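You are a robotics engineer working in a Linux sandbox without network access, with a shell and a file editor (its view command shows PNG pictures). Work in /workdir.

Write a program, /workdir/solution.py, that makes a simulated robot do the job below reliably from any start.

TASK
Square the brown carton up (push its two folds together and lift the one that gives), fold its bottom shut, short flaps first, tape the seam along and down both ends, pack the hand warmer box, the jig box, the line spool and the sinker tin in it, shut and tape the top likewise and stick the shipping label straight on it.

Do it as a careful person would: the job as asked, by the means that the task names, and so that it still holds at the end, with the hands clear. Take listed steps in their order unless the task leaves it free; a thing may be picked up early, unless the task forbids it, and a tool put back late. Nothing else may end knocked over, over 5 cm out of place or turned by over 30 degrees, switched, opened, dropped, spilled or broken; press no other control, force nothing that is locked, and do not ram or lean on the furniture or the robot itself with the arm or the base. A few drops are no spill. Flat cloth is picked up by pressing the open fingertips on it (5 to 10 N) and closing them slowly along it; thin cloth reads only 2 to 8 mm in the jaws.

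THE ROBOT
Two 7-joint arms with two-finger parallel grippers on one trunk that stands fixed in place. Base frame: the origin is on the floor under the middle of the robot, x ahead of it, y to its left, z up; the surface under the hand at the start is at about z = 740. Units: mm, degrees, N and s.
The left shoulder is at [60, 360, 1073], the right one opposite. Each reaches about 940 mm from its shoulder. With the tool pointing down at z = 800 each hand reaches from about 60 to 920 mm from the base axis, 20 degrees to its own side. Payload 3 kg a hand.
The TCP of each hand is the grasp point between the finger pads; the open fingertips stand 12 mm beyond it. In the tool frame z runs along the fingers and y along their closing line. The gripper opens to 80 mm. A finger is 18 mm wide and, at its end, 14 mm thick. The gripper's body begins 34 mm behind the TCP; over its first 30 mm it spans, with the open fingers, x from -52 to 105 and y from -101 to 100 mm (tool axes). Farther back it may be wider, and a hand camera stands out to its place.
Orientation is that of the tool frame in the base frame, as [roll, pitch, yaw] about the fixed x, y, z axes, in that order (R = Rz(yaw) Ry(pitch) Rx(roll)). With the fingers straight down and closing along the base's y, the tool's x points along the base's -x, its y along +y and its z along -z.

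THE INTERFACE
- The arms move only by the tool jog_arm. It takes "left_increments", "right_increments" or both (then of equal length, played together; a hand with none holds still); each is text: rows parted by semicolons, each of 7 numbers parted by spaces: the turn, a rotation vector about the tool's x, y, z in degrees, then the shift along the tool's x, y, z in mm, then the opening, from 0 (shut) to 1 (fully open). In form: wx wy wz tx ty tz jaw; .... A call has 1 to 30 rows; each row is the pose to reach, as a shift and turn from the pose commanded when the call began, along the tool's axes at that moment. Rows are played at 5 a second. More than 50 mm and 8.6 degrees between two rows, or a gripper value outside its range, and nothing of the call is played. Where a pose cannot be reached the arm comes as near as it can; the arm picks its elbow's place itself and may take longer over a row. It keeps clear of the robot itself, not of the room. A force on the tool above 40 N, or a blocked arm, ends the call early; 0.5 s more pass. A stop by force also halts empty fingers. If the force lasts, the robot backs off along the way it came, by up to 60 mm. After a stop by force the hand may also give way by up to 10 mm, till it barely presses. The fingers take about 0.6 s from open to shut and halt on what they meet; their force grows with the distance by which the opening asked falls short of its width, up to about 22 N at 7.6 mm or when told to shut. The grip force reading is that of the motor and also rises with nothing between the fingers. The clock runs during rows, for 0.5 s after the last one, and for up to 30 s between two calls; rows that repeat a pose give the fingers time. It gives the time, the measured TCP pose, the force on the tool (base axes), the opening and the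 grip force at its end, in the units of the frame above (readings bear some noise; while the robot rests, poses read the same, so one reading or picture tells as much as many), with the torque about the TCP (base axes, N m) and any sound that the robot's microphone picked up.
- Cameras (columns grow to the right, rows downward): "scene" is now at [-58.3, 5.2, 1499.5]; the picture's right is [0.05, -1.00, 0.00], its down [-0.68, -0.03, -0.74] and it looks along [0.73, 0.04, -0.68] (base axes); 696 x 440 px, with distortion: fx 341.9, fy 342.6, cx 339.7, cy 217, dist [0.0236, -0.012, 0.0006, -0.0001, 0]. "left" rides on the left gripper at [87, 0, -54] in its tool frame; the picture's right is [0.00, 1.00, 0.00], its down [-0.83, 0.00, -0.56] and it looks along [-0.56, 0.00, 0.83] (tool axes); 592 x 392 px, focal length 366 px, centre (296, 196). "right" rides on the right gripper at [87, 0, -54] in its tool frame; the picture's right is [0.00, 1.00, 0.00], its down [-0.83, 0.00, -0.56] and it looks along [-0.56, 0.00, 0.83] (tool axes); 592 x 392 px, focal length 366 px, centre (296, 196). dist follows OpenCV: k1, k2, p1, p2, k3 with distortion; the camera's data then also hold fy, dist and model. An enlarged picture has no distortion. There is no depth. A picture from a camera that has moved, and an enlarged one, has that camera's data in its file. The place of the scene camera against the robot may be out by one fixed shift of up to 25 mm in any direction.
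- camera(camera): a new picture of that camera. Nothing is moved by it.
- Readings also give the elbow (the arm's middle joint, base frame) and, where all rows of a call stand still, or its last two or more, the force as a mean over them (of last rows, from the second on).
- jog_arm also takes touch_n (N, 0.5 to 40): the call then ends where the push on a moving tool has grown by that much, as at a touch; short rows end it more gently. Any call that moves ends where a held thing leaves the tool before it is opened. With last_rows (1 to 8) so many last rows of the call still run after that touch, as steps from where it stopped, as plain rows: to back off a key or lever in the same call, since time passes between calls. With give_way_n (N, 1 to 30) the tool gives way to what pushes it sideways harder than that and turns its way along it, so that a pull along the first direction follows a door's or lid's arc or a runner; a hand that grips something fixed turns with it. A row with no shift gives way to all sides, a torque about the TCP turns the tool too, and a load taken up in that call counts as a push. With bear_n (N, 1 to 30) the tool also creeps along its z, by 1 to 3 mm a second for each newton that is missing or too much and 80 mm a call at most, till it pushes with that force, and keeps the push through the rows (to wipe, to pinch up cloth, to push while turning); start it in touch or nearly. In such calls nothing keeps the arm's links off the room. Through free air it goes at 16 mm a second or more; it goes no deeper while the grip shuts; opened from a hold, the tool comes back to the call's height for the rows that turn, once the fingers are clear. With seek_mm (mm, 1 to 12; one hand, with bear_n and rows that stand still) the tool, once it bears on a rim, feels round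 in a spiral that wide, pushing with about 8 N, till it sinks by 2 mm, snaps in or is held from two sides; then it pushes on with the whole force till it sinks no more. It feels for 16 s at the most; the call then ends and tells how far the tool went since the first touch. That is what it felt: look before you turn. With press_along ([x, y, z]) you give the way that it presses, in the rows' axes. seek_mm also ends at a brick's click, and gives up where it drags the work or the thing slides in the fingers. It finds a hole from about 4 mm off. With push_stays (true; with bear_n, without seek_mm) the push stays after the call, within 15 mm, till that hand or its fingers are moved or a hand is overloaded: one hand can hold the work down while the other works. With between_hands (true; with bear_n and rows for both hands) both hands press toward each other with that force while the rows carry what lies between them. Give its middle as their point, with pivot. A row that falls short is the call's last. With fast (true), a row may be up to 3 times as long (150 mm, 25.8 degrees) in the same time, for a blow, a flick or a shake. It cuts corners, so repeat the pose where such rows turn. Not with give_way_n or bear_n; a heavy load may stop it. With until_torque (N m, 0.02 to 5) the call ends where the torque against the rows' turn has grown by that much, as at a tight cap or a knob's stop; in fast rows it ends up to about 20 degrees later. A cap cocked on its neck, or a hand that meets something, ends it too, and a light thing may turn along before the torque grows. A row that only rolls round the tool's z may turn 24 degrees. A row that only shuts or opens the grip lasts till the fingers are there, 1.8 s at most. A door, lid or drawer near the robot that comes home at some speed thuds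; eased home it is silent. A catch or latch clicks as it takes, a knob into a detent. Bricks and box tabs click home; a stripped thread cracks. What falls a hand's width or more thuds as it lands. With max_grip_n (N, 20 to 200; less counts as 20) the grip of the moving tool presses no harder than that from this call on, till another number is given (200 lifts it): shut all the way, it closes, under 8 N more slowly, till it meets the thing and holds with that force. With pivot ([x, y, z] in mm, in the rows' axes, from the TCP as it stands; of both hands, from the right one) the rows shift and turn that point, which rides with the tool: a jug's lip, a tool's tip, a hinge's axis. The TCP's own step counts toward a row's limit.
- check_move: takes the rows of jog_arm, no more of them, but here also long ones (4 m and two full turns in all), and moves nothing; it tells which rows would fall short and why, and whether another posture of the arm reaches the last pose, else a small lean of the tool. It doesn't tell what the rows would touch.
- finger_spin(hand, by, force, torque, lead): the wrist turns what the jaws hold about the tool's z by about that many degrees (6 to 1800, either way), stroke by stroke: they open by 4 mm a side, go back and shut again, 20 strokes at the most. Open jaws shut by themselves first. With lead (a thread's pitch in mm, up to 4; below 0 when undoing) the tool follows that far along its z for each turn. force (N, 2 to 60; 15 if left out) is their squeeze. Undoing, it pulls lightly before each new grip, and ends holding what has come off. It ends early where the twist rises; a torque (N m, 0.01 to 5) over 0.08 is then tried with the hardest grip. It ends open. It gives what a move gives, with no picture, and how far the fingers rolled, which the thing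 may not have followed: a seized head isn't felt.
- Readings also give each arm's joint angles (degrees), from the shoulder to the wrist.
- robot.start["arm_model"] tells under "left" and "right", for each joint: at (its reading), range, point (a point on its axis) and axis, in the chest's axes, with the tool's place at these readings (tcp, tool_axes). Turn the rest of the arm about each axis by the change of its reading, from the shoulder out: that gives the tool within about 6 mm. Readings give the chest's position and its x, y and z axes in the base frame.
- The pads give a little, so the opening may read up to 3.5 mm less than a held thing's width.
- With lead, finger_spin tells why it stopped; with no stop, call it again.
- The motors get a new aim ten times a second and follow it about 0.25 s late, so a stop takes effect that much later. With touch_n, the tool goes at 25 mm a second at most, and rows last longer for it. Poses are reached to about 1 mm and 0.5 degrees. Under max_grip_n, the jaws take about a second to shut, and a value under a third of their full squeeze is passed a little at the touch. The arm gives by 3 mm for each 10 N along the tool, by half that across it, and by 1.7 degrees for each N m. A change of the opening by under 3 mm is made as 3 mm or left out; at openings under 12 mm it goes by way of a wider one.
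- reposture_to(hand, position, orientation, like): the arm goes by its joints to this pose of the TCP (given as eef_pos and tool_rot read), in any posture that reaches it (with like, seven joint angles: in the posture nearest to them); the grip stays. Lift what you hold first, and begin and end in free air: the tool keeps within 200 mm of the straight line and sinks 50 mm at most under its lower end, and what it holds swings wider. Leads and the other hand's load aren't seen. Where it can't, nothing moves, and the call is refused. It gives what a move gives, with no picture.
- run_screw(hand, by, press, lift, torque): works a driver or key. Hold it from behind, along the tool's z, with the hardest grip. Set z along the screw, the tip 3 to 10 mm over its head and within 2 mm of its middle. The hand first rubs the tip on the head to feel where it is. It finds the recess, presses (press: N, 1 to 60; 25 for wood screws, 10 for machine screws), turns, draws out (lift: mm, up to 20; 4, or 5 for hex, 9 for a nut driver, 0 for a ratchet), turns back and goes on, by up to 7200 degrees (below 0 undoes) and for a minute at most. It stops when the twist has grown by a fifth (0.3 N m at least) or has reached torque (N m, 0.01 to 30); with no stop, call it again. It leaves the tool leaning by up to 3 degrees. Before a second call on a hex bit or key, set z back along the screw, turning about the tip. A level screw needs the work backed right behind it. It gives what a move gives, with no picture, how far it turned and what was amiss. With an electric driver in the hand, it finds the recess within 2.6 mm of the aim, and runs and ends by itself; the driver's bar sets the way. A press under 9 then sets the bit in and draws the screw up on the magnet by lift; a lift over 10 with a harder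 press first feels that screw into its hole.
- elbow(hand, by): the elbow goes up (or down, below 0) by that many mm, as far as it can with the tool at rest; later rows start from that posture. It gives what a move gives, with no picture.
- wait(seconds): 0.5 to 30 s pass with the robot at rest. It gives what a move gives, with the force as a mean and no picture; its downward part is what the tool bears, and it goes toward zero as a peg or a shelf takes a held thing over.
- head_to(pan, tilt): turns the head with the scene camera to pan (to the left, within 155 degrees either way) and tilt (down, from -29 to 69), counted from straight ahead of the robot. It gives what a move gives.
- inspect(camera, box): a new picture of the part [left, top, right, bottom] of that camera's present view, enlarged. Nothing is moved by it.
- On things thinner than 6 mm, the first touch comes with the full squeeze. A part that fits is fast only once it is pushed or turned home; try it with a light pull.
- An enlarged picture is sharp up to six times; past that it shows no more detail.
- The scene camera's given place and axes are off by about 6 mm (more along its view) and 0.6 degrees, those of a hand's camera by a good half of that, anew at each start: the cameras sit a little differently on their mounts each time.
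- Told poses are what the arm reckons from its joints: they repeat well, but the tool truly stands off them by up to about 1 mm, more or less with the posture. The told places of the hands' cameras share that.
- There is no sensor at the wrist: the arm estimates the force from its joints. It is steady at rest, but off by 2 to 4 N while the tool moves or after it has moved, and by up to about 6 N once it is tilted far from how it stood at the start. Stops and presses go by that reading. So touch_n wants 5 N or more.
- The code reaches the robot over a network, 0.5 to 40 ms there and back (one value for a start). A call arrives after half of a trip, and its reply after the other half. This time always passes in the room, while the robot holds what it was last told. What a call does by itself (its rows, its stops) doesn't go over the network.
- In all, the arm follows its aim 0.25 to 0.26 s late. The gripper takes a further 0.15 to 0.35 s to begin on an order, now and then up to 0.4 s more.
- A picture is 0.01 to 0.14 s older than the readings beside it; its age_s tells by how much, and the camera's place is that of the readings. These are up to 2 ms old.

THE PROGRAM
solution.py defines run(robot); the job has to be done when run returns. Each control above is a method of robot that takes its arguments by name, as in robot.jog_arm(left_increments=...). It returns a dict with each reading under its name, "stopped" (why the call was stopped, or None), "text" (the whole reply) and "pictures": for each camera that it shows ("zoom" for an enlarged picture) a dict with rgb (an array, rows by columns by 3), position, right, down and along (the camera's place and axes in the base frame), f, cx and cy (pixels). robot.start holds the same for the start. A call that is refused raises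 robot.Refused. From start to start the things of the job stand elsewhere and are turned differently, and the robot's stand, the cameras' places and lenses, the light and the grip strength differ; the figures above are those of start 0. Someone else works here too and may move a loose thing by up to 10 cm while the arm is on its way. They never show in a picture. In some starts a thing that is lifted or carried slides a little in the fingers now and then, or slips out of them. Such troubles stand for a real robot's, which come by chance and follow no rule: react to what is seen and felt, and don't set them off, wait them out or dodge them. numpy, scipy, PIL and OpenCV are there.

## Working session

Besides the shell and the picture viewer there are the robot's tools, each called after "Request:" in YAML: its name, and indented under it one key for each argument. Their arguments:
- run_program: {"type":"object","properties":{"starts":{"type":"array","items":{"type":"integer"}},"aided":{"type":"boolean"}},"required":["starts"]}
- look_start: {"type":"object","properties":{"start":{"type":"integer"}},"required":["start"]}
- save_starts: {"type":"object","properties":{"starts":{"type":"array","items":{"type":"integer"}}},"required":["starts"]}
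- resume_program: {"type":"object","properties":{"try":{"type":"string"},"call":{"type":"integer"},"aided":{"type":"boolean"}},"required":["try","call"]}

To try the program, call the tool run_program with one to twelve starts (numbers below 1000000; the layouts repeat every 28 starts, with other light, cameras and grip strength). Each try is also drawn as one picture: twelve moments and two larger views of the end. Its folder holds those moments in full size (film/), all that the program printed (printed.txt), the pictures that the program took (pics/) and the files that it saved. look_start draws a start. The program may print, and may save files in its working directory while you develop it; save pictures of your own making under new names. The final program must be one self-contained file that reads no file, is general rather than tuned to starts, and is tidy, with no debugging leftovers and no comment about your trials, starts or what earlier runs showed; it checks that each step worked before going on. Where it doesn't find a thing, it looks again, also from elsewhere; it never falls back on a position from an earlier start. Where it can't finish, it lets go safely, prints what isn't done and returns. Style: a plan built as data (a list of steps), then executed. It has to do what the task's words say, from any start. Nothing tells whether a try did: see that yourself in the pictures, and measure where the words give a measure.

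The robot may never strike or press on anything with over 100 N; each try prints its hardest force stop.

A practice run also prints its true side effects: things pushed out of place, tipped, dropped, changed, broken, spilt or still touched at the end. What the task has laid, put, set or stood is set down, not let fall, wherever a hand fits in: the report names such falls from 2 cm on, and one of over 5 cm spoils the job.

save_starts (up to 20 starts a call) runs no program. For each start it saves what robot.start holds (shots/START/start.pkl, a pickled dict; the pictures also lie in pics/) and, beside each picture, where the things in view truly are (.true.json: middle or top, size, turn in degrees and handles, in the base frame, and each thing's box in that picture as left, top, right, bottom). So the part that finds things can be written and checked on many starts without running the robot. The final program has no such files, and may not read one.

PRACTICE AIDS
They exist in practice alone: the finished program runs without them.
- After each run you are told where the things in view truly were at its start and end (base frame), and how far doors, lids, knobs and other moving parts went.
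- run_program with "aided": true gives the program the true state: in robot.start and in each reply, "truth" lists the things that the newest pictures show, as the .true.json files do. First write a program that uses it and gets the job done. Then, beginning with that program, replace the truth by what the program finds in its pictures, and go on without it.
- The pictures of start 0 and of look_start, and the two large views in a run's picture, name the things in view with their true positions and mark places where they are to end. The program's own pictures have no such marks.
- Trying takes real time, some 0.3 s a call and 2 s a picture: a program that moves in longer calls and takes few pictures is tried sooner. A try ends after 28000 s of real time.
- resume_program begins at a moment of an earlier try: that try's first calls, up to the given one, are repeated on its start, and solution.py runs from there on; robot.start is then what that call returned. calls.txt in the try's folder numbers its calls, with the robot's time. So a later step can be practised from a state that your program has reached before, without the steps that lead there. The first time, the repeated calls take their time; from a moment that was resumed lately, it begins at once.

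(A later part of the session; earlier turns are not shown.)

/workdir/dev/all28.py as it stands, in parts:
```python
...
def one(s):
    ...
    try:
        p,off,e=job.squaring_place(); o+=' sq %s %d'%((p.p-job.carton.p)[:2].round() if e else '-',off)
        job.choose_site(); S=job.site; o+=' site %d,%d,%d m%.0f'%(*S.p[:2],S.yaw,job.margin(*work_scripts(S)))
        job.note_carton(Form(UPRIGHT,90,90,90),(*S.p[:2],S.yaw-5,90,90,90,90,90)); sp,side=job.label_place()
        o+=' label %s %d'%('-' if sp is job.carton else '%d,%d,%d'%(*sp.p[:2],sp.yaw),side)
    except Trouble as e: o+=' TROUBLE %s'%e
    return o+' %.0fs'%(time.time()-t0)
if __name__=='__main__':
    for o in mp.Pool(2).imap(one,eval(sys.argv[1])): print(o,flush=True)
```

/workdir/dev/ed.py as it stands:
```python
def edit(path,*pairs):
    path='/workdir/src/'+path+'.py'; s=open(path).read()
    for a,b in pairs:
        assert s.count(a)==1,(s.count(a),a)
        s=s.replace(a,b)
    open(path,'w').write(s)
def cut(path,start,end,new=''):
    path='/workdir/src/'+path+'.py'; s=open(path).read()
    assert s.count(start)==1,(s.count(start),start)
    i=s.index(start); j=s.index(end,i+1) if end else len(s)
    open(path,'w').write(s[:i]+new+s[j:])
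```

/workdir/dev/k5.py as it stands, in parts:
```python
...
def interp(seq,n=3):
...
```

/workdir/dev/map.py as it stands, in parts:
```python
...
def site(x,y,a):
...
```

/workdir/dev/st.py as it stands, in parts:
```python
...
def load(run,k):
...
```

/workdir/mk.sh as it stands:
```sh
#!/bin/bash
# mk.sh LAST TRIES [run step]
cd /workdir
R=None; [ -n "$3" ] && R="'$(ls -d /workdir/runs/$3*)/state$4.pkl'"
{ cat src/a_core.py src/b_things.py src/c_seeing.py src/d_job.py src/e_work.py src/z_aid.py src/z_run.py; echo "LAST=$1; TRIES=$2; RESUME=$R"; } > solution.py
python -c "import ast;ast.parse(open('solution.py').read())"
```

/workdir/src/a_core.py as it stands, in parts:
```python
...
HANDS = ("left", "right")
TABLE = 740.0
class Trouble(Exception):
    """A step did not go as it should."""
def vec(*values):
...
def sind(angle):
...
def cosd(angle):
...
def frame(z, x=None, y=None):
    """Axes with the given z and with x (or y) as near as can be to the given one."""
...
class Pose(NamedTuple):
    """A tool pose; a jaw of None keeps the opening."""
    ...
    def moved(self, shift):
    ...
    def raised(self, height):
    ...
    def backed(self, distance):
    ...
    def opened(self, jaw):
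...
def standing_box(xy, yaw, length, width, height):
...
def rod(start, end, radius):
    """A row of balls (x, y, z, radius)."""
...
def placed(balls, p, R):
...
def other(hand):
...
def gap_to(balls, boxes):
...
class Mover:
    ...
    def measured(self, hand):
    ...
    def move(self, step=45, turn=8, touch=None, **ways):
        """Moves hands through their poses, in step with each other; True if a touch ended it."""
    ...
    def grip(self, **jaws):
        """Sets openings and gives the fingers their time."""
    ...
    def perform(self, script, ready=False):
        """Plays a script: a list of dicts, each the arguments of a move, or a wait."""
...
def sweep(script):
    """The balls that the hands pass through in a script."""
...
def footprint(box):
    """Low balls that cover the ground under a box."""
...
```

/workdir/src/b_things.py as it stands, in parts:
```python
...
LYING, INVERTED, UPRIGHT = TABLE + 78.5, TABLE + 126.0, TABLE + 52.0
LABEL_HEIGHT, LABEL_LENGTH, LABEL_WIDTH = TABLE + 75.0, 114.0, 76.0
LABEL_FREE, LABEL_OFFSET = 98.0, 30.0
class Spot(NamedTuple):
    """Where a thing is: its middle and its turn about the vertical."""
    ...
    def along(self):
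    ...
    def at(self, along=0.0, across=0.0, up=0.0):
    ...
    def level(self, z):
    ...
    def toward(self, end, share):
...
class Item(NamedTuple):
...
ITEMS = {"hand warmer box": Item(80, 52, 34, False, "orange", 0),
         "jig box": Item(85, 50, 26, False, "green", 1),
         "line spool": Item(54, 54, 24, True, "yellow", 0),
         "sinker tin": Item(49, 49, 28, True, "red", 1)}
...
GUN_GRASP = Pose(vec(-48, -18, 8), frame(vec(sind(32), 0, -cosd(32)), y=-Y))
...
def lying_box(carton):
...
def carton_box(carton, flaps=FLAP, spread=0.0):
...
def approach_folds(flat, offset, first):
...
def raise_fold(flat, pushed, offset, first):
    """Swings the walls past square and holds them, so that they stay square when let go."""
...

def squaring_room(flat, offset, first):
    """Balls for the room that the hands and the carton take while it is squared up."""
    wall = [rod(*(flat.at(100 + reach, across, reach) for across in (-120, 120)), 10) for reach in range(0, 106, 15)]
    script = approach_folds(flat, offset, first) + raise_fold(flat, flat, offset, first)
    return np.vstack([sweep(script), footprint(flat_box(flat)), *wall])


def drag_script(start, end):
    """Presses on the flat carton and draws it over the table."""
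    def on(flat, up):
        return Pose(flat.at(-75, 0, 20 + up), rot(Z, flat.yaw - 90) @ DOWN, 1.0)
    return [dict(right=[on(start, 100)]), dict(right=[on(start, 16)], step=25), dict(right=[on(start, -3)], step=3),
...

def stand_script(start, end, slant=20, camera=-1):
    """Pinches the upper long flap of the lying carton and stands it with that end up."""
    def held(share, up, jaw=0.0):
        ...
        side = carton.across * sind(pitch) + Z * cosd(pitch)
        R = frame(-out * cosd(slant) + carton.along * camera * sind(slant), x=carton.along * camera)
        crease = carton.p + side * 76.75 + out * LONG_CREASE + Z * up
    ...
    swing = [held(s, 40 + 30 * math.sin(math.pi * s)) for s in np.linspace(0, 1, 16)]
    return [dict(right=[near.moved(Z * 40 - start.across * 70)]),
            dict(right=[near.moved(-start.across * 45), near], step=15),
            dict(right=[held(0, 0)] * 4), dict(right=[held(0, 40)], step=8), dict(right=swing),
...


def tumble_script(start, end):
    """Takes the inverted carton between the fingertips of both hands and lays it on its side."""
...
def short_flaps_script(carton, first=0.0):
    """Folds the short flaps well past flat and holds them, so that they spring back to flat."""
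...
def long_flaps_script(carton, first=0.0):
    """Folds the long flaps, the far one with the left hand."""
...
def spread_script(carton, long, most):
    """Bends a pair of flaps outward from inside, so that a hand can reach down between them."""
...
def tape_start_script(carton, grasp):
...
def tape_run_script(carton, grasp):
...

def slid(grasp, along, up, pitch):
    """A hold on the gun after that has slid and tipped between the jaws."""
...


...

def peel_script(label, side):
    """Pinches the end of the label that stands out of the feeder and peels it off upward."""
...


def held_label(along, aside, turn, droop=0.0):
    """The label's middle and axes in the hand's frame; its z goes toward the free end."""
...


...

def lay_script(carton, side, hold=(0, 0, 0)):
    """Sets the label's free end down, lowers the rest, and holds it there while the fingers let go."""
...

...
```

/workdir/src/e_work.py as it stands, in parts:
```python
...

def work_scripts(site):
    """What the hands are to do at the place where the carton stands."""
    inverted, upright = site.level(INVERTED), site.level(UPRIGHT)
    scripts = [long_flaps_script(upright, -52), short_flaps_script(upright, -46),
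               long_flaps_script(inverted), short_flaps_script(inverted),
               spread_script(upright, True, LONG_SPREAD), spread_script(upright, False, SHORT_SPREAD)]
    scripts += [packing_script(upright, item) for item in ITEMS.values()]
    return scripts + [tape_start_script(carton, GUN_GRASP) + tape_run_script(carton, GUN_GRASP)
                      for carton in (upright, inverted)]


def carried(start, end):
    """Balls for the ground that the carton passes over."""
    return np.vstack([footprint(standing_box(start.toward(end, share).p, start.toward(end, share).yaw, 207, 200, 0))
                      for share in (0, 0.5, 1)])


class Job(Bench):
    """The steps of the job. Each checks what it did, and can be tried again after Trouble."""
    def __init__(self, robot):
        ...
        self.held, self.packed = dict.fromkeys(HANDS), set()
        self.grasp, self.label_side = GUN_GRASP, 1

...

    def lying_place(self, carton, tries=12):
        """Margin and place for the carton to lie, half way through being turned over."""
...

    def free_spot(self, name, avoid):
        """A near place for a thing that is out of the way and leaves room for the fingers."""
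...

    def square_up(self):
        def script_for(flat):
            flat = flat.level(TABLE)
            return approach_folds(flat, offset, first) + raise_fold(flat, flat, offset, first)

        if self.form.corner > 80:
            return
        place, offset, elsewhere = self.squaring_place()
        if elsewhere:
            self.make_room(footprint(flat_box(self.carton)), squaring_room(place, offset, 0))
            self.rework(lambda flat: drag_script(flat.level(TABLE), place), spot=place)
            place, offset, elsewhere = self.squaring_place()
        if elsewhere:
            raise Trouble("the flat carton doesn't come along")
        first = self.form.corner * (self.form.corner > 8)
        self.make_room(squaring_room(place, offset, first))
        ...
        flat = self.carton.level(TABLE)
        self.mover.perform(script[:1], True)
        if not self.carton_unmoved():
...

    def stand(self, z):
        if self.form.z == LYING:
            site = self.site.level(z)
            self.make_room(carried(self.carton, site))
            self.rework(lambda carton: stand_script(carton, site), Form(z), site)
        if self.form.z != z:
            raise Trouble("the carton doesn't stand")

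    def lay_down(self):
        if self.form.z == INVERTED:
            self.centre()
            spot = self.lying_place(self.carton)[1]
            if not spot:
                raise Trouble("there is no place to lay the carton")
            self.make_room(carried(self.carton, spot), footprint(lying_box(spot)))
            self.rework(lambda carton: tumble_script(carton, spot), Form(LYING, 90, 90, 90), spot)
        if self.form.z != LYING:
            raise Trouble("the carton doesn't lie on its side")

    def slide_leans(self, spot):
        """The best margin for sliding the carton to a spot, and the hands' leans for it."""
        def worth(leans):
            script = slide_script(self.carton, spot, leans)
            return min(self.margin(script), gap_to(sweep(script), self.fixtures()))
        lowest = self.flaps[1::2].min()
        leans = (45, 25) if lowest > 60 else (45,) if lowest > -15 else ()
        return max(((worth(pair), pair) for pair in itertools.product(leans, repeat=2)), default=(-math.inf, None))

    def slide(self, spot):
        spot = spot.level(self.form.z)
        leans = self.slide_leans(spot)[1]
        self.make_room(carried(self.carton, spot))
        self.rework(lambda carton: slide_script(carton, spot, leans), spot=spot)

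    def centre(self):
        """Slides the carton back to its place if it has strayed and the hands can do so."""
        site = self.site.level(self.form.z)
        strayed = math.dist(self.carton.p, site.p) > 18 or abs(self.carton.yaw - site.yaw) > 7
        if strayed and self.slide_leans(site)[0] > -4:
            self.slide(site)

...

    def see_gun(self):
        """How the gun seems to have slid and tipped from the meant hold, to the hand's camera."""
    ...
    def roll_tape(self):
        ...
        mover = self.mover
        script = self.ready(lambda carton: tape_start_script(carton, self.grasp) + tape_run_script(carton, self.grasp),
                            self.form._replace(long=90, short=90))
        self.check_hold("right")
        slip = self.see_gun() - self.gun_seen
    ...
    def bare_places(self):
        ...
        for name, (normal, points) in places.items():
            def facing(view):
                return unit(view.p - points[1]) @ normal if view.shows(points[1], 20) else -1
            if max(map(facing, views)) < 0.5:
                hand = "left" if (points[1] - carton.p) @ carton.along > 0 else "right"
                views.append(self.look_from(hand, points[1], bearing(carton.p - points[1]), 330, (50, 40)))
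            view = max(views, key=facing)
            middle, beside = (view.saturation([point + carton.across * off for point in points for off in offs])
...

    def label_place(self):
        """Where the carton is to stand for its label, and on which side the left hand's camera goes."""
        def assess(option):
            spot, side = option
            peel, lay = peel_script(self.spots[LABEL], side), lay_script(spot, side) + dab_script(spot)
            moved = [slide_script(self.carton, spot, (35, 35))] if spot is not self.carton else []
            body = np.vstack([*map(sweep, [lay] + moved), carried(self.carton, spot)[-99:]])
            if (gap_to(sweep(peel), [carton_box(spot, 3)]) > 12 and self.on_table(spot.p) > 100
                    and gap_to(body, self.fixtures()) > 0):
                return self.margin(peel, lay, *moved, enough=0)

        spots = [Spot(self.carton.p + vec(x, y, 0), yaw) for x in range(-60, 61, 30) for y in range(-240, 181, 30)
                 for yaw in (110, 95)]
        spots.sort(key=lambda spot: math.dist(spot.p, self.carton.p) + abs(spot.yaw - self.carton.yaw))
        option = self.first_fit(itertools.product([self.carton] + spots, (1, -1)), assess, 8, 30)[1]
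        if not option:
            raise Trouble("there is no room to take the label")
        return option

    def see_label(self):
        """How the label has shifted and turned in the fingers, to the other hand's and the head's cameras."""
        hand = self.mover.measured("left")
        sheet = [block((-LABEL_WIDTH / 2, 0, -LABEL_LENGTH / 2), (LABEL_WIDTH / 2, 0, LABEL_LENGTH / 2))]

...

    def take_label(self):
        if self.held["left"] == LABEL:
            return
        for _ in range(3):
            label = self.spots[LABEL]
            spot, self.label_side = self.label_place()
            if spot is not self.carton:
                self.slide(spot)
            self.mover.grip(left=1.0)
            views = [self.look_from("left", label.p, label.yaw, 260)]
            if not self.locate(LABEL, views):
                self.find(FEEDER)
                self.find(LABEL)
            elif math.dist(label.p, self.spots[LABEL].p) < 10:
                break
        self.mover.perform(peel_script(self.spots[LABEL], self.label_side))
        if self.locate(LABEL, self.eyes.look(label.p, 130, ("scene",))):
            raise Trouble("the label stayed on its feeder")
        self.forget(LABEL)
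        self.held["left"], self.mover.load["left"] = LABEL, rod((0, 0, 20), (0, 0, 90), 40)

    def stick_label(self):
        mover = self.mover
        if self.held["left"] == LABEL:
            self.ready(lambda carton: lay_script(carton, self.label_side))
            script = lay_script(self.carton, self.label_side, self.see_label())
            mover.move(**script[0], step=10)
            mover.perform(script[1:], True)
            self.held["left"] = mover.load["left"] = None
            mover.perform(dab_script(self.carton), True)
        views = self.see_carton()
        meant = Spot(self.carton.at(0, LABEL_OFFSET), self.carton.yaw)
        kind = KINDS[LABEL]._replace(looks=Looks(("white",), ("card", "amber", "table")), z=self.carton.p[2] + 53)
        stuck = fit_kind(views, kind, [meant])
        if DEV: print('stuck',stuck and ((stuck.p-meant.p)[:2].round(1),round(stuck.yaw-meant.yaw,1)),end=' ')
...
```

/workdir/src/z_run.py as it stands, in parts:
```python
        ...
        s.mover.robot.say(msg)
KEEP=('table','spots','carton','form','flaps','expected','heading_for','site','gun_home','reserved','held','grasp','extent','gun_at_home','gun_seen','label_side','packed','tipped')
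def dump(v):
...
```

```bash
cd /workdir; cat > /tmp/e.py <<'EOF'
exec(open('/workdir/dev/ed.py').read())
edit('b_things',("def stand_script(start, end, slant=20, camera=-1):","def stand_script(start, end):"),
("R = frame(-out * cosd(slant) + carton.along * camera * sind(slant), x=carton.along * camera)","R = frame(-out * cosd(23) - carton.along * sind(23), x=-carton.along)"),
("return [dict(right=[near.moved(Z * 40 - start.across * 70)]),\n            dict(right=[near.moved(-start.across * 45), near], step=15),",
 "return [dict(right=[near.moved(Z * 20 - start.across * 55)]),\n            dict(right=[near.moved(-start.across * 40), near], step=15),"))
cut('b_things','def peel_script','def held_label','''def peel_script(label, hand, side):
    """Pinches the end of the label that stands out of the feeder and peels it off upward."""
    near = label_pose(label.at(15 - LABEL_LENGTH / 2, 0, 4), label.along, 44, side, 0.35)
    pinch = zip((5, 10, 14, 18, 22, 25, 26, 26), (0.35, 0.3, 0.2, 0.1, 0, 0, 0, 0))
    shut = near.opened(0.0)
    return [{hand: [near.backed(60).raised(50)]}, {hand: [near.backed(20)], "step": 20},
            {hand: [near], "step": 5}, {hand: [near.raised(up).opened(jaw) for up, jaw in pinch]},
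            {hand: [shut.moved(label.along * 10 + Z * 60)], "step": 5},
            {hand: [shut.moved(label.along * -20 + Z * 200)], "step": 10}]


''')
cut('b_things','def lay_script',None,'''def facing(carton, hand):
    """The carton, with its long axis toward the side of a hand."""
    return carton._replace(yaw=carton.yaw + 180 * (hand == "right"))


def lay_script(carton, hand, side, hold=(0, 0, 0)):
    """Sets the label's free end down, lowers the rest, and holds it there while the fingers let go."""
    carton, helper = facing(carton, hand), other(hand)
    high, low = (label_laid(carton, side, hold, slope) for slope in (47, 20))
    return [{hand: [high.raised(60)], helper: [dab(carton, -110, 110, 0.45)]},
            {hand: [high.raised(6)], "step": 10}, {hand: [high.raised(-2)], "step": 2},
            {hand: [label_laid(carton, side, hold, slope) for slope in np.linspace(44, 20, 9)]},
            {helper: [dab(carton, -42, 25, 0.45)], "step": 25}, {helper: [dab(carton, -42, -3, 0.45)], "step": 4},
            {hand: [low.opened(0.3)] * 4}, {hand: [low.opened(0.3).moved(carton.along * 40)], "step": 4},
            {hand: [low.opened(0.3).moved(carton.along * 140 + Z * 120)]}]


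def dab_script(carton, hand):
    """The other hand presses the label on, place by place; wiping would drag the carton along."""
    carton = facing(carton, hand)
    ways = [[dab(carton, -42, 14, 0.45)]]
    for jaw, places in ((0.45, (-25, -8, 9, 26, 42, 52)), (0.0, (52, 35, 18, 0, -18, -35, -52)), (0.45, (-52,))):
        ways.append([dab(carton, places[0], 14, jaw)] * 4)
        ways.append([dab(carton, along, up, jaw) for along in places for up in (14, 4, -3, -3, -3, 14)])
    return [{other(hand): way} for way in ways + [[dab(carton, -60, 120, 0.45)]]]
''')
cut('e_work','def work_scripts','class Job','''def work_scripts(site):
    """What the hands are to do at the place where the carton stands; spreading its flaps turns it a little."""
    inverted, upright = site.level(INVERTED), site.level(UPRIGHT)
    turned = upright._replace(yaw=site.yaw - 5)
    scripts = [packing_script(turned, item) for item in ITEMS.values()]
    scripts += [long_flaps_script(turned, -52), short_flaps_script(turned, -46),
                long_flaps_script(inverted), short_flaps_script(inverted),
                spread_script(upright, True, LONG_SPREAD), spread_script(upright, False, SHORT_SPREAD)]
    return scripts + [taping_script(carton, GUN_GRASP) for carton in (upright, inverted)]


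def carried(start, end, box=lambda spot: standing_box(spot.p, spot.yaw, 207, 200, 0)):
    """Balls for the ground that the carton passes over."""
    return np.vstack([footprint(box(start.toward(end, share))) for share in (0, 0.33, 0.67, 1)])


''')
edit('b_things',("def slid(grasp","def taping_script(carton, grasp):\n    return tape_start_script(carton, grasp) + tape_run_script(carton, grasp)\n\n\ndef slid(grasp"),
("def squaring_room(flat, offset, first):",'''def squaring_script(flat, offset, first):
    flat = flat.level(TABLE)
    return approach_folds(flat, offset, first) + raise_fold(flat, flat, offset, first)


def squaring_room(flat, offset, first):'''),
("""    script = approach_folds(flat, offset, first) + raise_fold(flat, flat, offset, first)
    return np.vstack([sweep(script), footprint""","""    return np.vstack([sweep(squaring_script(flat, offset, first)), footprint"""),
("return Pose(flat.at(-75, 0, 20 + up)","return Pose(flat.level(TABLE).at(-75, 0, 20 + up)"))
cut('e_work','    def lying_place','    def free_spot','''    def standing_place(self, lying):
        """Margin and place, at the site or to the right of it, where the lying carton can be stood."""
        def assess(spot):
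            if gap_to(carried(lying, spot), self.fixtures()) > 4:
                return self.margin(stand_script(lying, spot))
        return self.first_fit([self.site._replace(p=self.site.p - Y * shift).level(INVERTED)
                               for shift in (0, 45, 90)], assess, 5, 3)

    def lying_places(self, near):
        shifts = sorted(itertools.product(range(-50, 71, 30), range(-120, 61, 35)),
                        key=lambda shift: math.dist(shift, (25, -40)))
        spots = [Spot(near.p + vec(*shift, 0), 95).level(LYING) for shift in shifts]
        return [spot for spot in spots if self.on_table(spot.p) > 70]

    def lying_place(self, carton, tries=12):
        """Margin and place for the carton to lie, half way through being turned over."""
        def assess(spot):
            script = tumble_script(carton.level(INVERTED), spot)
            if gap_to(np.vstack([sweep(script), carried(carton, spot)]), self.fixtures()) > 8:
                margin = self.margin(script)
                return margin if margin < -8 else min(margin, self.standing_place(spot)[0])
        return self.first_fit(self.lying_places(carton), assess, 5, tries)

    def squaring_place(self):
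        """Where the flat carton is to be squared up, and how far off their middles its folds are pushed."""
        def assess(option):
            flat, offset = option
            room = squaring_room(flat, offset, first)
            if flat is now:
                return self.margin(squaring_script(flat, offset, first)) if gap_to(room, self.fixtures()) > 3 else None
            if gap_to(room, self.fixtures()) > 14 and gap_to(carried(now, flat, flat_box), self.fixtures()) > 0:
                return min(self.margin(squaring_script(flat, offset, first), drag_script(now, flat)),
                           self.standing_place(flat.level(LYING))[0]) - 2

        now, first = self.carton.level(TABLE), self.form.corner * (self.form.corner > 8)
        places = [now._replace(p=now.at(*shift)) for shift in itertools.product(range(-200, 201, 20), range(-90, 61, 15))]
        places = sorted((flat for flat in places if not first and self.on_table(flat.p) > 90),
                        key=lambda flat: math.dist(flat.p, now.p))
        options = [(now, 0), (now, -15)] + [(flat, 0) for flat in places]
        option = self.first_fit(options, assess, 4, 40)[1]
        if not option:
            raise Trouble("there is no room to square the carton up")
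        return (*option, option[0] is not now)

    def choose_site(self):
        """Picks where the carton is to stand, and reserves the room that the work will take."""
        model = np.vstack([*map(sweep, work_scripts(Spot(np.zeros(3), 0))),
                           footprint(standing_box((0, 0), 0, 230, 180, 0))])
        model = model[model[:, 2] - model[:, 3] < TABLE + 130]

        def assess(site):
            if self.on_table(site.p) < 105 or gap_to(placed(model, site.p, yawed(site.yaw)), self.fixtures()) < 12:
                return None
            self.site = site
            margin = self.margin(*work_scripts(site), enough=0)
            return margin if margin < 0 else min(margin, self.lying_place(site, 5)[0] + 3)

        def awkwardness(site):
            x, y, _ = site.p
            return math.hypot((x - 590) / 60, (y + 60) / 80, max(0, 135 - self.on_table(site.p)) / 20)

        sites = [Spot(vec(x, y, 0), np.interp(x, [590, 680], [118, 125]))
                 for x in range(530, 701, 10) for y in range(-160, 41, 20)]
        self.site = self.first_fit(sorted(sites, key=awkwardness), assess, 7, 25)[1]
        lying = self.site and self.lying_place(self.site)[1]
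        if not lying:
            raise Trouble("there is no place to work on the carton")
        self.gun_home = self.spots[GUN]
        self.reserved = np.vstack([
            placed(model, self.site.p, yawed(self.site.yaw)), carried(self.carton, self.site),
            sweep(tumble_script(self.site.level(INVERTED), lying)), carried(self.site, lying),
            footprint(lying_box(lying)), footprint(carton_box(self.site.level(UPRIGHT), spread=75))])

''')
cut('e_work','    def square_up(self):','        self.mover.perform(script[:1], True)','''    def square_up(self):
        if self.form.corner > 80:
            return
        place, offset, elsewhere = self.squaring_place()
        if elsewhere:
            self.make_room(carried(self.carton, place, flat_box), squaring_room(place, offset, 0))
            self.rework(lambda flat: drag_script(flat, place), spot=place)
            place, offset, elsewhere = self.squaring_place()
        if elsewhere:
            raise Trouble("the flat carton isn't where it can be squared up")
        first = self.form.corner * (self.form.corner > 8)
        self.make_room(squaring_room(place, offset, first))
        script = self.ready(lambda flat: squaring_script(flat, offset, first), Form(LYING))
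        flat = self.carton.level(TABLE)
''')
cut('e_work','    def stand(self, z):','    def see_gun','''    def stand(self, z):
        def assess(spot):
            return min(self.standing_place(spot)[0], self.slide_leans(spot)[0])

        if self.form.z == LYING and self.standing_place(self.carton)[0] < 0:
            spot = self.first_fit(self.lying_places(self.site), assess, 3, 12)[1]
            if spot:
                self.slide(spot)
        if self.form.z == LYING:
            spot = (self.standing_place(self.carton)[1] or self.site).level(z)
            self.make_room(carried(self.carton, spot))
            self.rework(lambda carton: stand_script(carton, spot), Form(z), spot)
        if self.form.z != z:
            raise Trouble("the carton doesn't stand")

    def lay_down(self):
        if self.form.z == INVERTED:
            self.centre()
            spot = self.lying_place(self.carton)[1]
            if not spot:
                raise Trouble("there is no place to lay the carton")
            self.make_room(carried(self.carton, spot), footprint(lying_box(spot)))
            self.rework(lambda carton: tumble_script(carton, spot), Form(LYING, 90, 90, 90), spot)
        if self.form.z != LYING:
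            raise Trouble("the carton doesn't lie on its side")

    def slide_leans(self, spot):
        """The best margin for sliding the carton to a spot, and the hands' leans for it."""
        def worth(leans):
            script = slide_script(self.carton, spot, leans)
            room = np.vstack([sweep(script), carried(self.carton, spot)[-99:]])
            return min(self.margin(script), gap_to(room, self.fixtures()))
        spot, lowest = spot.level(self.form.z), self.flaps[1::2].min()
        leans = () if lowest < -15 else (45, 25) if lowest > 60 and self.form.z != LYING else (45,)
        return max(((worth(pair), pair) for pair in itertools.product(leans, repeat=2)), default=(-math.inf, None))

    def slide(self, spot):
        spot, leans = spot.level(self.form.z), self.slide_leans(spot)[1]
        self.make_room(carried(self.carton, spot))
        self.rework(lambda carton: slide_script(carton, spot, leans), spot=spot)

    def centre(self, script_for=None):
        """Slides the carton back to its site if it has strayed, or if a script is out of easy reach."""
        strayed = max(math.dist(self.carton.p[:2], self.site.p[:2]) / 22, abs(self.carton.yaw - self.site.yaw) / 8)
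        if strayed > 1 or strayed > 0.3 and script_for and self.margin(script_for(self.carton)) < 2:
            if self.slide_leans(self.site)[0] > -4:
                self.slide(self.site)

    def spread(self, long):
        kind, angles = ("long", slice(0, 4, 2)) if long else ("short", slice(1, 4, 2))
        most = LONG_SPREAD if long else SHORT_SPREAD
        if self.flaps[angles].max() > -33:
            self.centre(lambda carton: packing_script(carton, next(iter(ITEMS.values()))))
            self.rework(lambda carton: spread_script(carton, long, most), self.form._replace(**{kind: -0.57 * most}))
        if self.flaps[angles].max() > -33:
            raise Trouble("the %s flaps don't stay apart" % kind)

    def fold(self, long):
        def script_for(carton):
            return script(carton, min(self.flaps[angles].min(), 0))

        kind, angles = ("long", slice(0, 4, 2)) if long else ("short", slice(1, 4, 2))
        script, rest, least = (long_flaps_script, 52, 35) if long else (short_flaps_script, 87, 65)
        if self.flaps[angles].min() < least:
            self.centre(script_for)
            self.rework(script_for, self.form._replace(**{kind: rest}))
        if self.flaps[angles].min() < least:
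            raise Trouble("the %s flaps don't stay folded" % kind)

''')
edit('e_work',("""        script = self.ready(lambda carton: tape_start_script(carton, self.grasp) + tape_run_script(carton, self.grasp),
                            self.form._replace(long=90, short=90))
""","""        self.ready(lambda carton: taping_script(carton, self.grasp), self.form._replace(long=90, short=90))
"""),
("            self.centre()\n            self.take(GUN)","            self.centre(lambda carton: taping_script(carton, GUN_GRASP))\n            self.take(GUN)"),
("            def facing(view):","            def squareness(view):"),("max(map(facing, views))","max(map(squareness, views))"),("key=facing)","key=squareness)"),
("self.grasp, self.label_side = GUN_GRASP, 1","self.grasp, self.label_hold = GUN_GRASP, None"))
cut('e_work','    def label_place','    def see_label','''    def label_place(self):
        """Where the carton is to stand for its label, which hand takes that, and on which side its camera goes."""
        def assess(option):
            spot, hold = option
            peel, lay = peel_script(self.spots[LABEL], *hold), lay_script(spot, *hold) + dab_script(spot, hold[0])
            if (gap_to(sweep(peel), [carton_box(spot, 3)]) > 12 and self.on_table(spot.p) > 100
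                    and gap_to(sweep(lay), self.fixtures()) > 0):
                margin = min(reach[hold], self.margin(lay))
                return margin if margin < 0 or spot is self.carton else min(margin, self.slide_leans(spot)[0])

        reach = {hold: self.margin(peel_script(self.spots[LABEL], *hold)) for hold in itertools.product(HANDS, (1, -1))}
        spots = [Spot(self.carton.p + vec(x, y, 0), yaw) for x in range(-60, 61, 30) for y in range(-240, 181, 30)
                 for yaw in (110, 95, 80)]
        spots.sort(key=lambda spot: math.dist(spot.p, self.carton.p) + abs(spot.yaw - self.carton.yaw))
        options = itertools.product([self.carton] + spots, [hold for hold in reach if reach[hold] > 2])
        option = self.first_fit(options, assess, 5, 60)[1]
        if not option:
            raise Trouble("there is no room to take the label")
        return option

''')
edit('e_work',('''        hand = self.mover.measured("left")
        sheet''','''        hand = self.mover.measured(self.label_hold[0])
        sheet'''))
cut('e_work','    def take_label','        kind = KINDS[LABEL]._replace','''    def take_label(self):
        if LABEL in self.held.values():
            return
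        for _ in range(3):
            label = self.spots[LABEL]
            spot, self.label_hold = self.label_place()
            hand = self.label_hold[0]
            if spot is not self.carton:
                self.slide(spot)
            self.mover.grip(**{hand: 1.0})
            views = [self.look_from(hand, label.p, label.yaw, 260)]
            if not self.locate(LABEL, views):
                self.find(FEEDER)
                self.find(LABEL)
            elif math.dist(label.p, self.spots[LABEL].p) < 10:
                break
        self.mover.perform(peel_script(self.spots[LABEL], *self.label_hold))
        if self.locate(LABEL, self.eyes.look(label.p, 130, ("scene",))):
            raise Trouble("the label stayed on its feeder")
        self.forget(LABEL)
        self.held[hand], self.mover.load[hand] = LABEL, rod((0, 0, 20), (0, 0, 90), 40)

    def stick_label(self):
        mover, hand = self.mover, self.label_hold[0]
        if self.held[hand] == LABEL:
            self.ready(lambda carton: lay_script(carton, *self.label_hold))
            script = lay_script(self.carton, *self.label_hold, self.see_label())
            mover.move(**script[0], step=10)
            mover.perform(script[1:], True)
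            self.held[hand] = mover.load[hand] = None
            mover.perform(dab_script(self.carton, hand), True)
        views = self.see_carton()
        meant = Spot(facing(self.carton, hand).at(0, LABEL_OFFSET), self.carton.yaw)
''')
edit('z_run',("'label_side'","'label_hold'"))
EOF
python /tmp/e.py; ./mk.sh 99 4
python - <<'EOF'
s=open('/workdir/dev/all28.py').read()
i=s.index("        p,off,e=job"); j=s.index("    except Trouble")
s=s[:i]+'''        job.choose_site(); S=job.site; o+=' site %d,%d,%d m%.0f'%(*S.p[:2],S.yaw,job.margin(*work_scripts(S)))
        p,off,e=job.squaring_place(); o+=' sq %s %d'%((p.p-job.carton.p)[:2].round() if e else '-',off)
        m,sp=job.standing_place(p.level(LYING)); o+=' st %.0f %s'%(m,sp and round(sp.p[1]-S.p[1]))
        m,ly=job.lying_place(S); sp=job.standing_place(ly)[1]; o+=' ly %.0f %d'%(m,sp.p[1]-S.p[1])
        job.note_carton(Form(UPRIGHT),(*sp.p[:2],S.yaw,90,0,0,0,0)); o+=' sl %.0f'%job.slide_leans(S)[0]
        job.note_carton(Form(UPRIGHT,90,90,90),(*S.p[:2],S.yaw-5,90,90,90,90,90)); sp,side=job.label_place()
        o+=' label %s %s%d'%('-' if sp is job.carton else '%d,%d,%d'%(*sp.p[:2],sp.yaw),side[0][0],side[1])
'''+s[j:]
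open('/workdir/dev/all28.py','w').write(s)
EOF
OMP_NUM_THREADS=1 OPENBLAS_NUM_THREADS=1 python dev/all28.py "range(28)" | sed 's/\. / /g; s/\.\]/]/g; s/  */ /g'
```

```text
 0 c[ 750 -175] f[884 51] site 690,-40,125 m3 sq [-60 -40] 0 st 7 -45 ly 0 -45 sl -inf label 690,-130,110 l1 20s
 1 c[ 720 -203] f[865 4] TROUBLE there is no place to work on the carton 3s
 2 c[ 700 -175] f[903 60] site 650,-60,122 m10 sq - 0 st 18 0 ly 18 0 sl 23 label 650,-180,110 l1 8s
 3 c[ 680 -193] f[912 21] site 640,-60,121 m12 sq - 0 st 20 0 ly 21 0 sl 30 label 610,-90,110 l1 5s
 4 c[ 700 -225] f[864 -24] site 650,-80,122 m10 sq [-60 0] 0 st 17 0 ly 22 0 sl 16 label 650,-230,110 l1 13s
 5 c[ 700 -275] f[ 904 -162] site 650,-60,122 m10 TROUBLE there is no room to square the carton up 12s
 6 c[ 700 -125] f[877 84] site 650,-60,122 m10 sq [-45 -20] 0 st 16 0 ly 18 0 sl 23 label - l1 6s
 7 c[ 700 -175] f[871 101] site 650,-60,122 m10 sq - 0 st 18 0 ly 18 0 sl 23 label - l1 4s
 8 c[ 650 -275] f[822 -91] site 600,-120,118 m10 sq [-60 20] 0 st 8 0 ly 15 0 sl 14 label 600,-240,95 l1 14s
 9 c[ 650 -175] f[833 21] site 610,-60,119 m11 sq [-45 -20] 0 st 16 0 ly 24 0 sl 30 label 580,-60,110 l1 7s
10 c[ 650 -125] f[818 120] site 610,-60,119 m11 sq [-30 -20] 0 st 24 0 ly 24 0 sl 30 label 610,-60,95 l1 7s
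11 c[ 700 -275] f[857 3] site 650,-60,122 m10 sq [-30 0] 0 st 15 0 ly 18 0 sl 16 label 650,-150,110 l1 11s
12 c[ 700 -175] f[893 23] site 650,-60,122 m10 sq [-30 -20] 0 st 18 0 ly 18 0 sl 23 label - l1 6s
13 c[ 700 -125] f[859 133] site 650,-60,122 m10 sq - 0 st 18 0 ly 18 0 sl 23 label - l1 6s
14 c[ 699 -167] f[744 98] site 630,-100,121 m10 sq [-41 -44] 0 st 16 0 ly 10 0 sl 24 label - l1 16s
15 c[ 700 -125] f[864 66] site 650,-60,122 m10 sq [-60 -20] 0 st 18 0 ly 18 0 sl 23 label 650,-180,110 l1 9s
16 c[ 662 -128] f[876 133] site 620,-60,120 m11 sq - 0 st 26 0 ly 25 0 sl 32 label - l1 4s
17 c[ 650 -275] f[849 -87] site 610,-60,119 m11 sq [-30 -20] 0 st 7 0 ly 24 0 sl 12 label 610,-210,110 l1 9s
18 c[ 577 -214] f[796 -28] site 580,-60,118 m10 sq - 0 st 9 0 ly 21 0 sl 13 label 580,90,110 l-1 13s
19 c[ 650 -125] f[820 119] site 610,-60,119 m11 sq - 0 st 29 0 ly 24 0 sl 30 label - l1 4s
20 c[ 600 -225] f[794 -53] site 580,-80,118 m10 sq [-45 0] 0 st 6 0 ly 18 0 sl 14 label 550,10,95 l-1 10s
21 c[ 700 -125] f[821 87] site 650,-60,122 m10 sq [-15 -60] 0 st 17 0 ly 17 0 sl 23 label - l1 5s
22 c[ 700 -225] f[881 -4] site 650,-60,122 m10 sq [-45 0] 0 st 18 0 ly 18 0 sl 23 label 710,-210,110 l1 9s
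23 c[ 650 -225] f[838 -38] site 610,-60,119 m11 sq [-45 0] 0 st 13 0 ly 24 0 sl 16 label 610,-180,110 l1 7s
24 c[ 700 -125] f[901 44] site 650,-60,122 m10 sq [-45 0] 0 st 17 0 ly 18 0 sl 23 label - l1 4s
25 c[ 650 -225] f[844 0] site 610,-60,119 m11 sq [-30 0] 0 st 14 0 ly 24 0 sl 30 label 610,-180,95 l1 9s
26 c[ 650 -225] f[769 101] site 610,-60,119 m11 sq - 0 st 18 0 ly 19 0 sl 28 label 670,-150,110 l1 8s
27 c[ 650 -125] f[826 122] site 610,-60,119 m11 sq - 0 st 29 0 ly 24 0 sl 30 label - l1 4s
```

```bash
cd /workdir; ls; wc -l src/*; cat mk.sh fin.sh; ls dev; ls runs | tail -20
```

```text
dev
fin.sh
ksearch.py
lay.py
mk.sh
mont.py
pics
runs
shots
solution.py
src
start0
tab.py
util.py
   587 src/a_core.py
   464 src/b_things.py
   359 src/c_seeing.py
   242 src/d_job.py
   661 src/e_work.py
    19 src/f_run.py
    26 src/x1.py
    33 src/x2.py
    23 src/x3.py
     8 src/x4.py
    28 src/x5.py
    13 src/x6.py
    51 src/z_aid.py
    67 src/z_run.py
  2581 total
#!/bin/bash
# mk.sh LAST TRIES [run step]
cd /workdir
R=None; [ -n "$3" ] && R="'$(ls -d /workdir/runs/$3*)/state$4.pkl'"
{ cat src/a_core.py src/b_things.py src/c_seeing.py src/d_job.py src/e_work.py src/z_aid.py src/z_run.py; echo "LAST=$1; TRIES=$2; RESUME=$R"; } > solution.py
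python -c "import ast;ast.parse(open('solution.py').read())"
#!/bin/bash
cd /workdir
cat src/a_core.py src/b_things.py src/c_seeing.py src/d_job.py src/e_work.py src/f_run.py | grep -v "^ *if DEV:" > solution.py
python -c "import ast;ast.parse(open('solution.py').read())"
a1.py
a2.py
all28.py
b1.py
base.py
c1.py
c2.py
c3.py
col.py
crop.py
d1.py
d10.py
d2.py
d3.py
d4.py
d5.py
d6.py
d7.py
d8.py
d9.py
e1.py
e2.py
ed.py
f1.py
g1.py
job.py
k1.py
k10.py
k11.py
k12.py
k13.py
k14.py
k2.py
k3.py
k4.py
k5.py
k6.py
k7.py
k8.py
k9.py
lg.sh
look1.py
look2.py
look3.py
map.py
mm.py
p0.py
pk.py
pk2.py
pk3.py
pk4.py
roll2d.py
st.py
046_start6
047_start6
048_start6
049_start6
050_start6
051_start1
051_start14
051_start8
052_start6
053_start6
054_start6
055_start6
056_start6
057_start6
058_start6
059_start0
059_start14
059_start6
059_start8
060_start6
```

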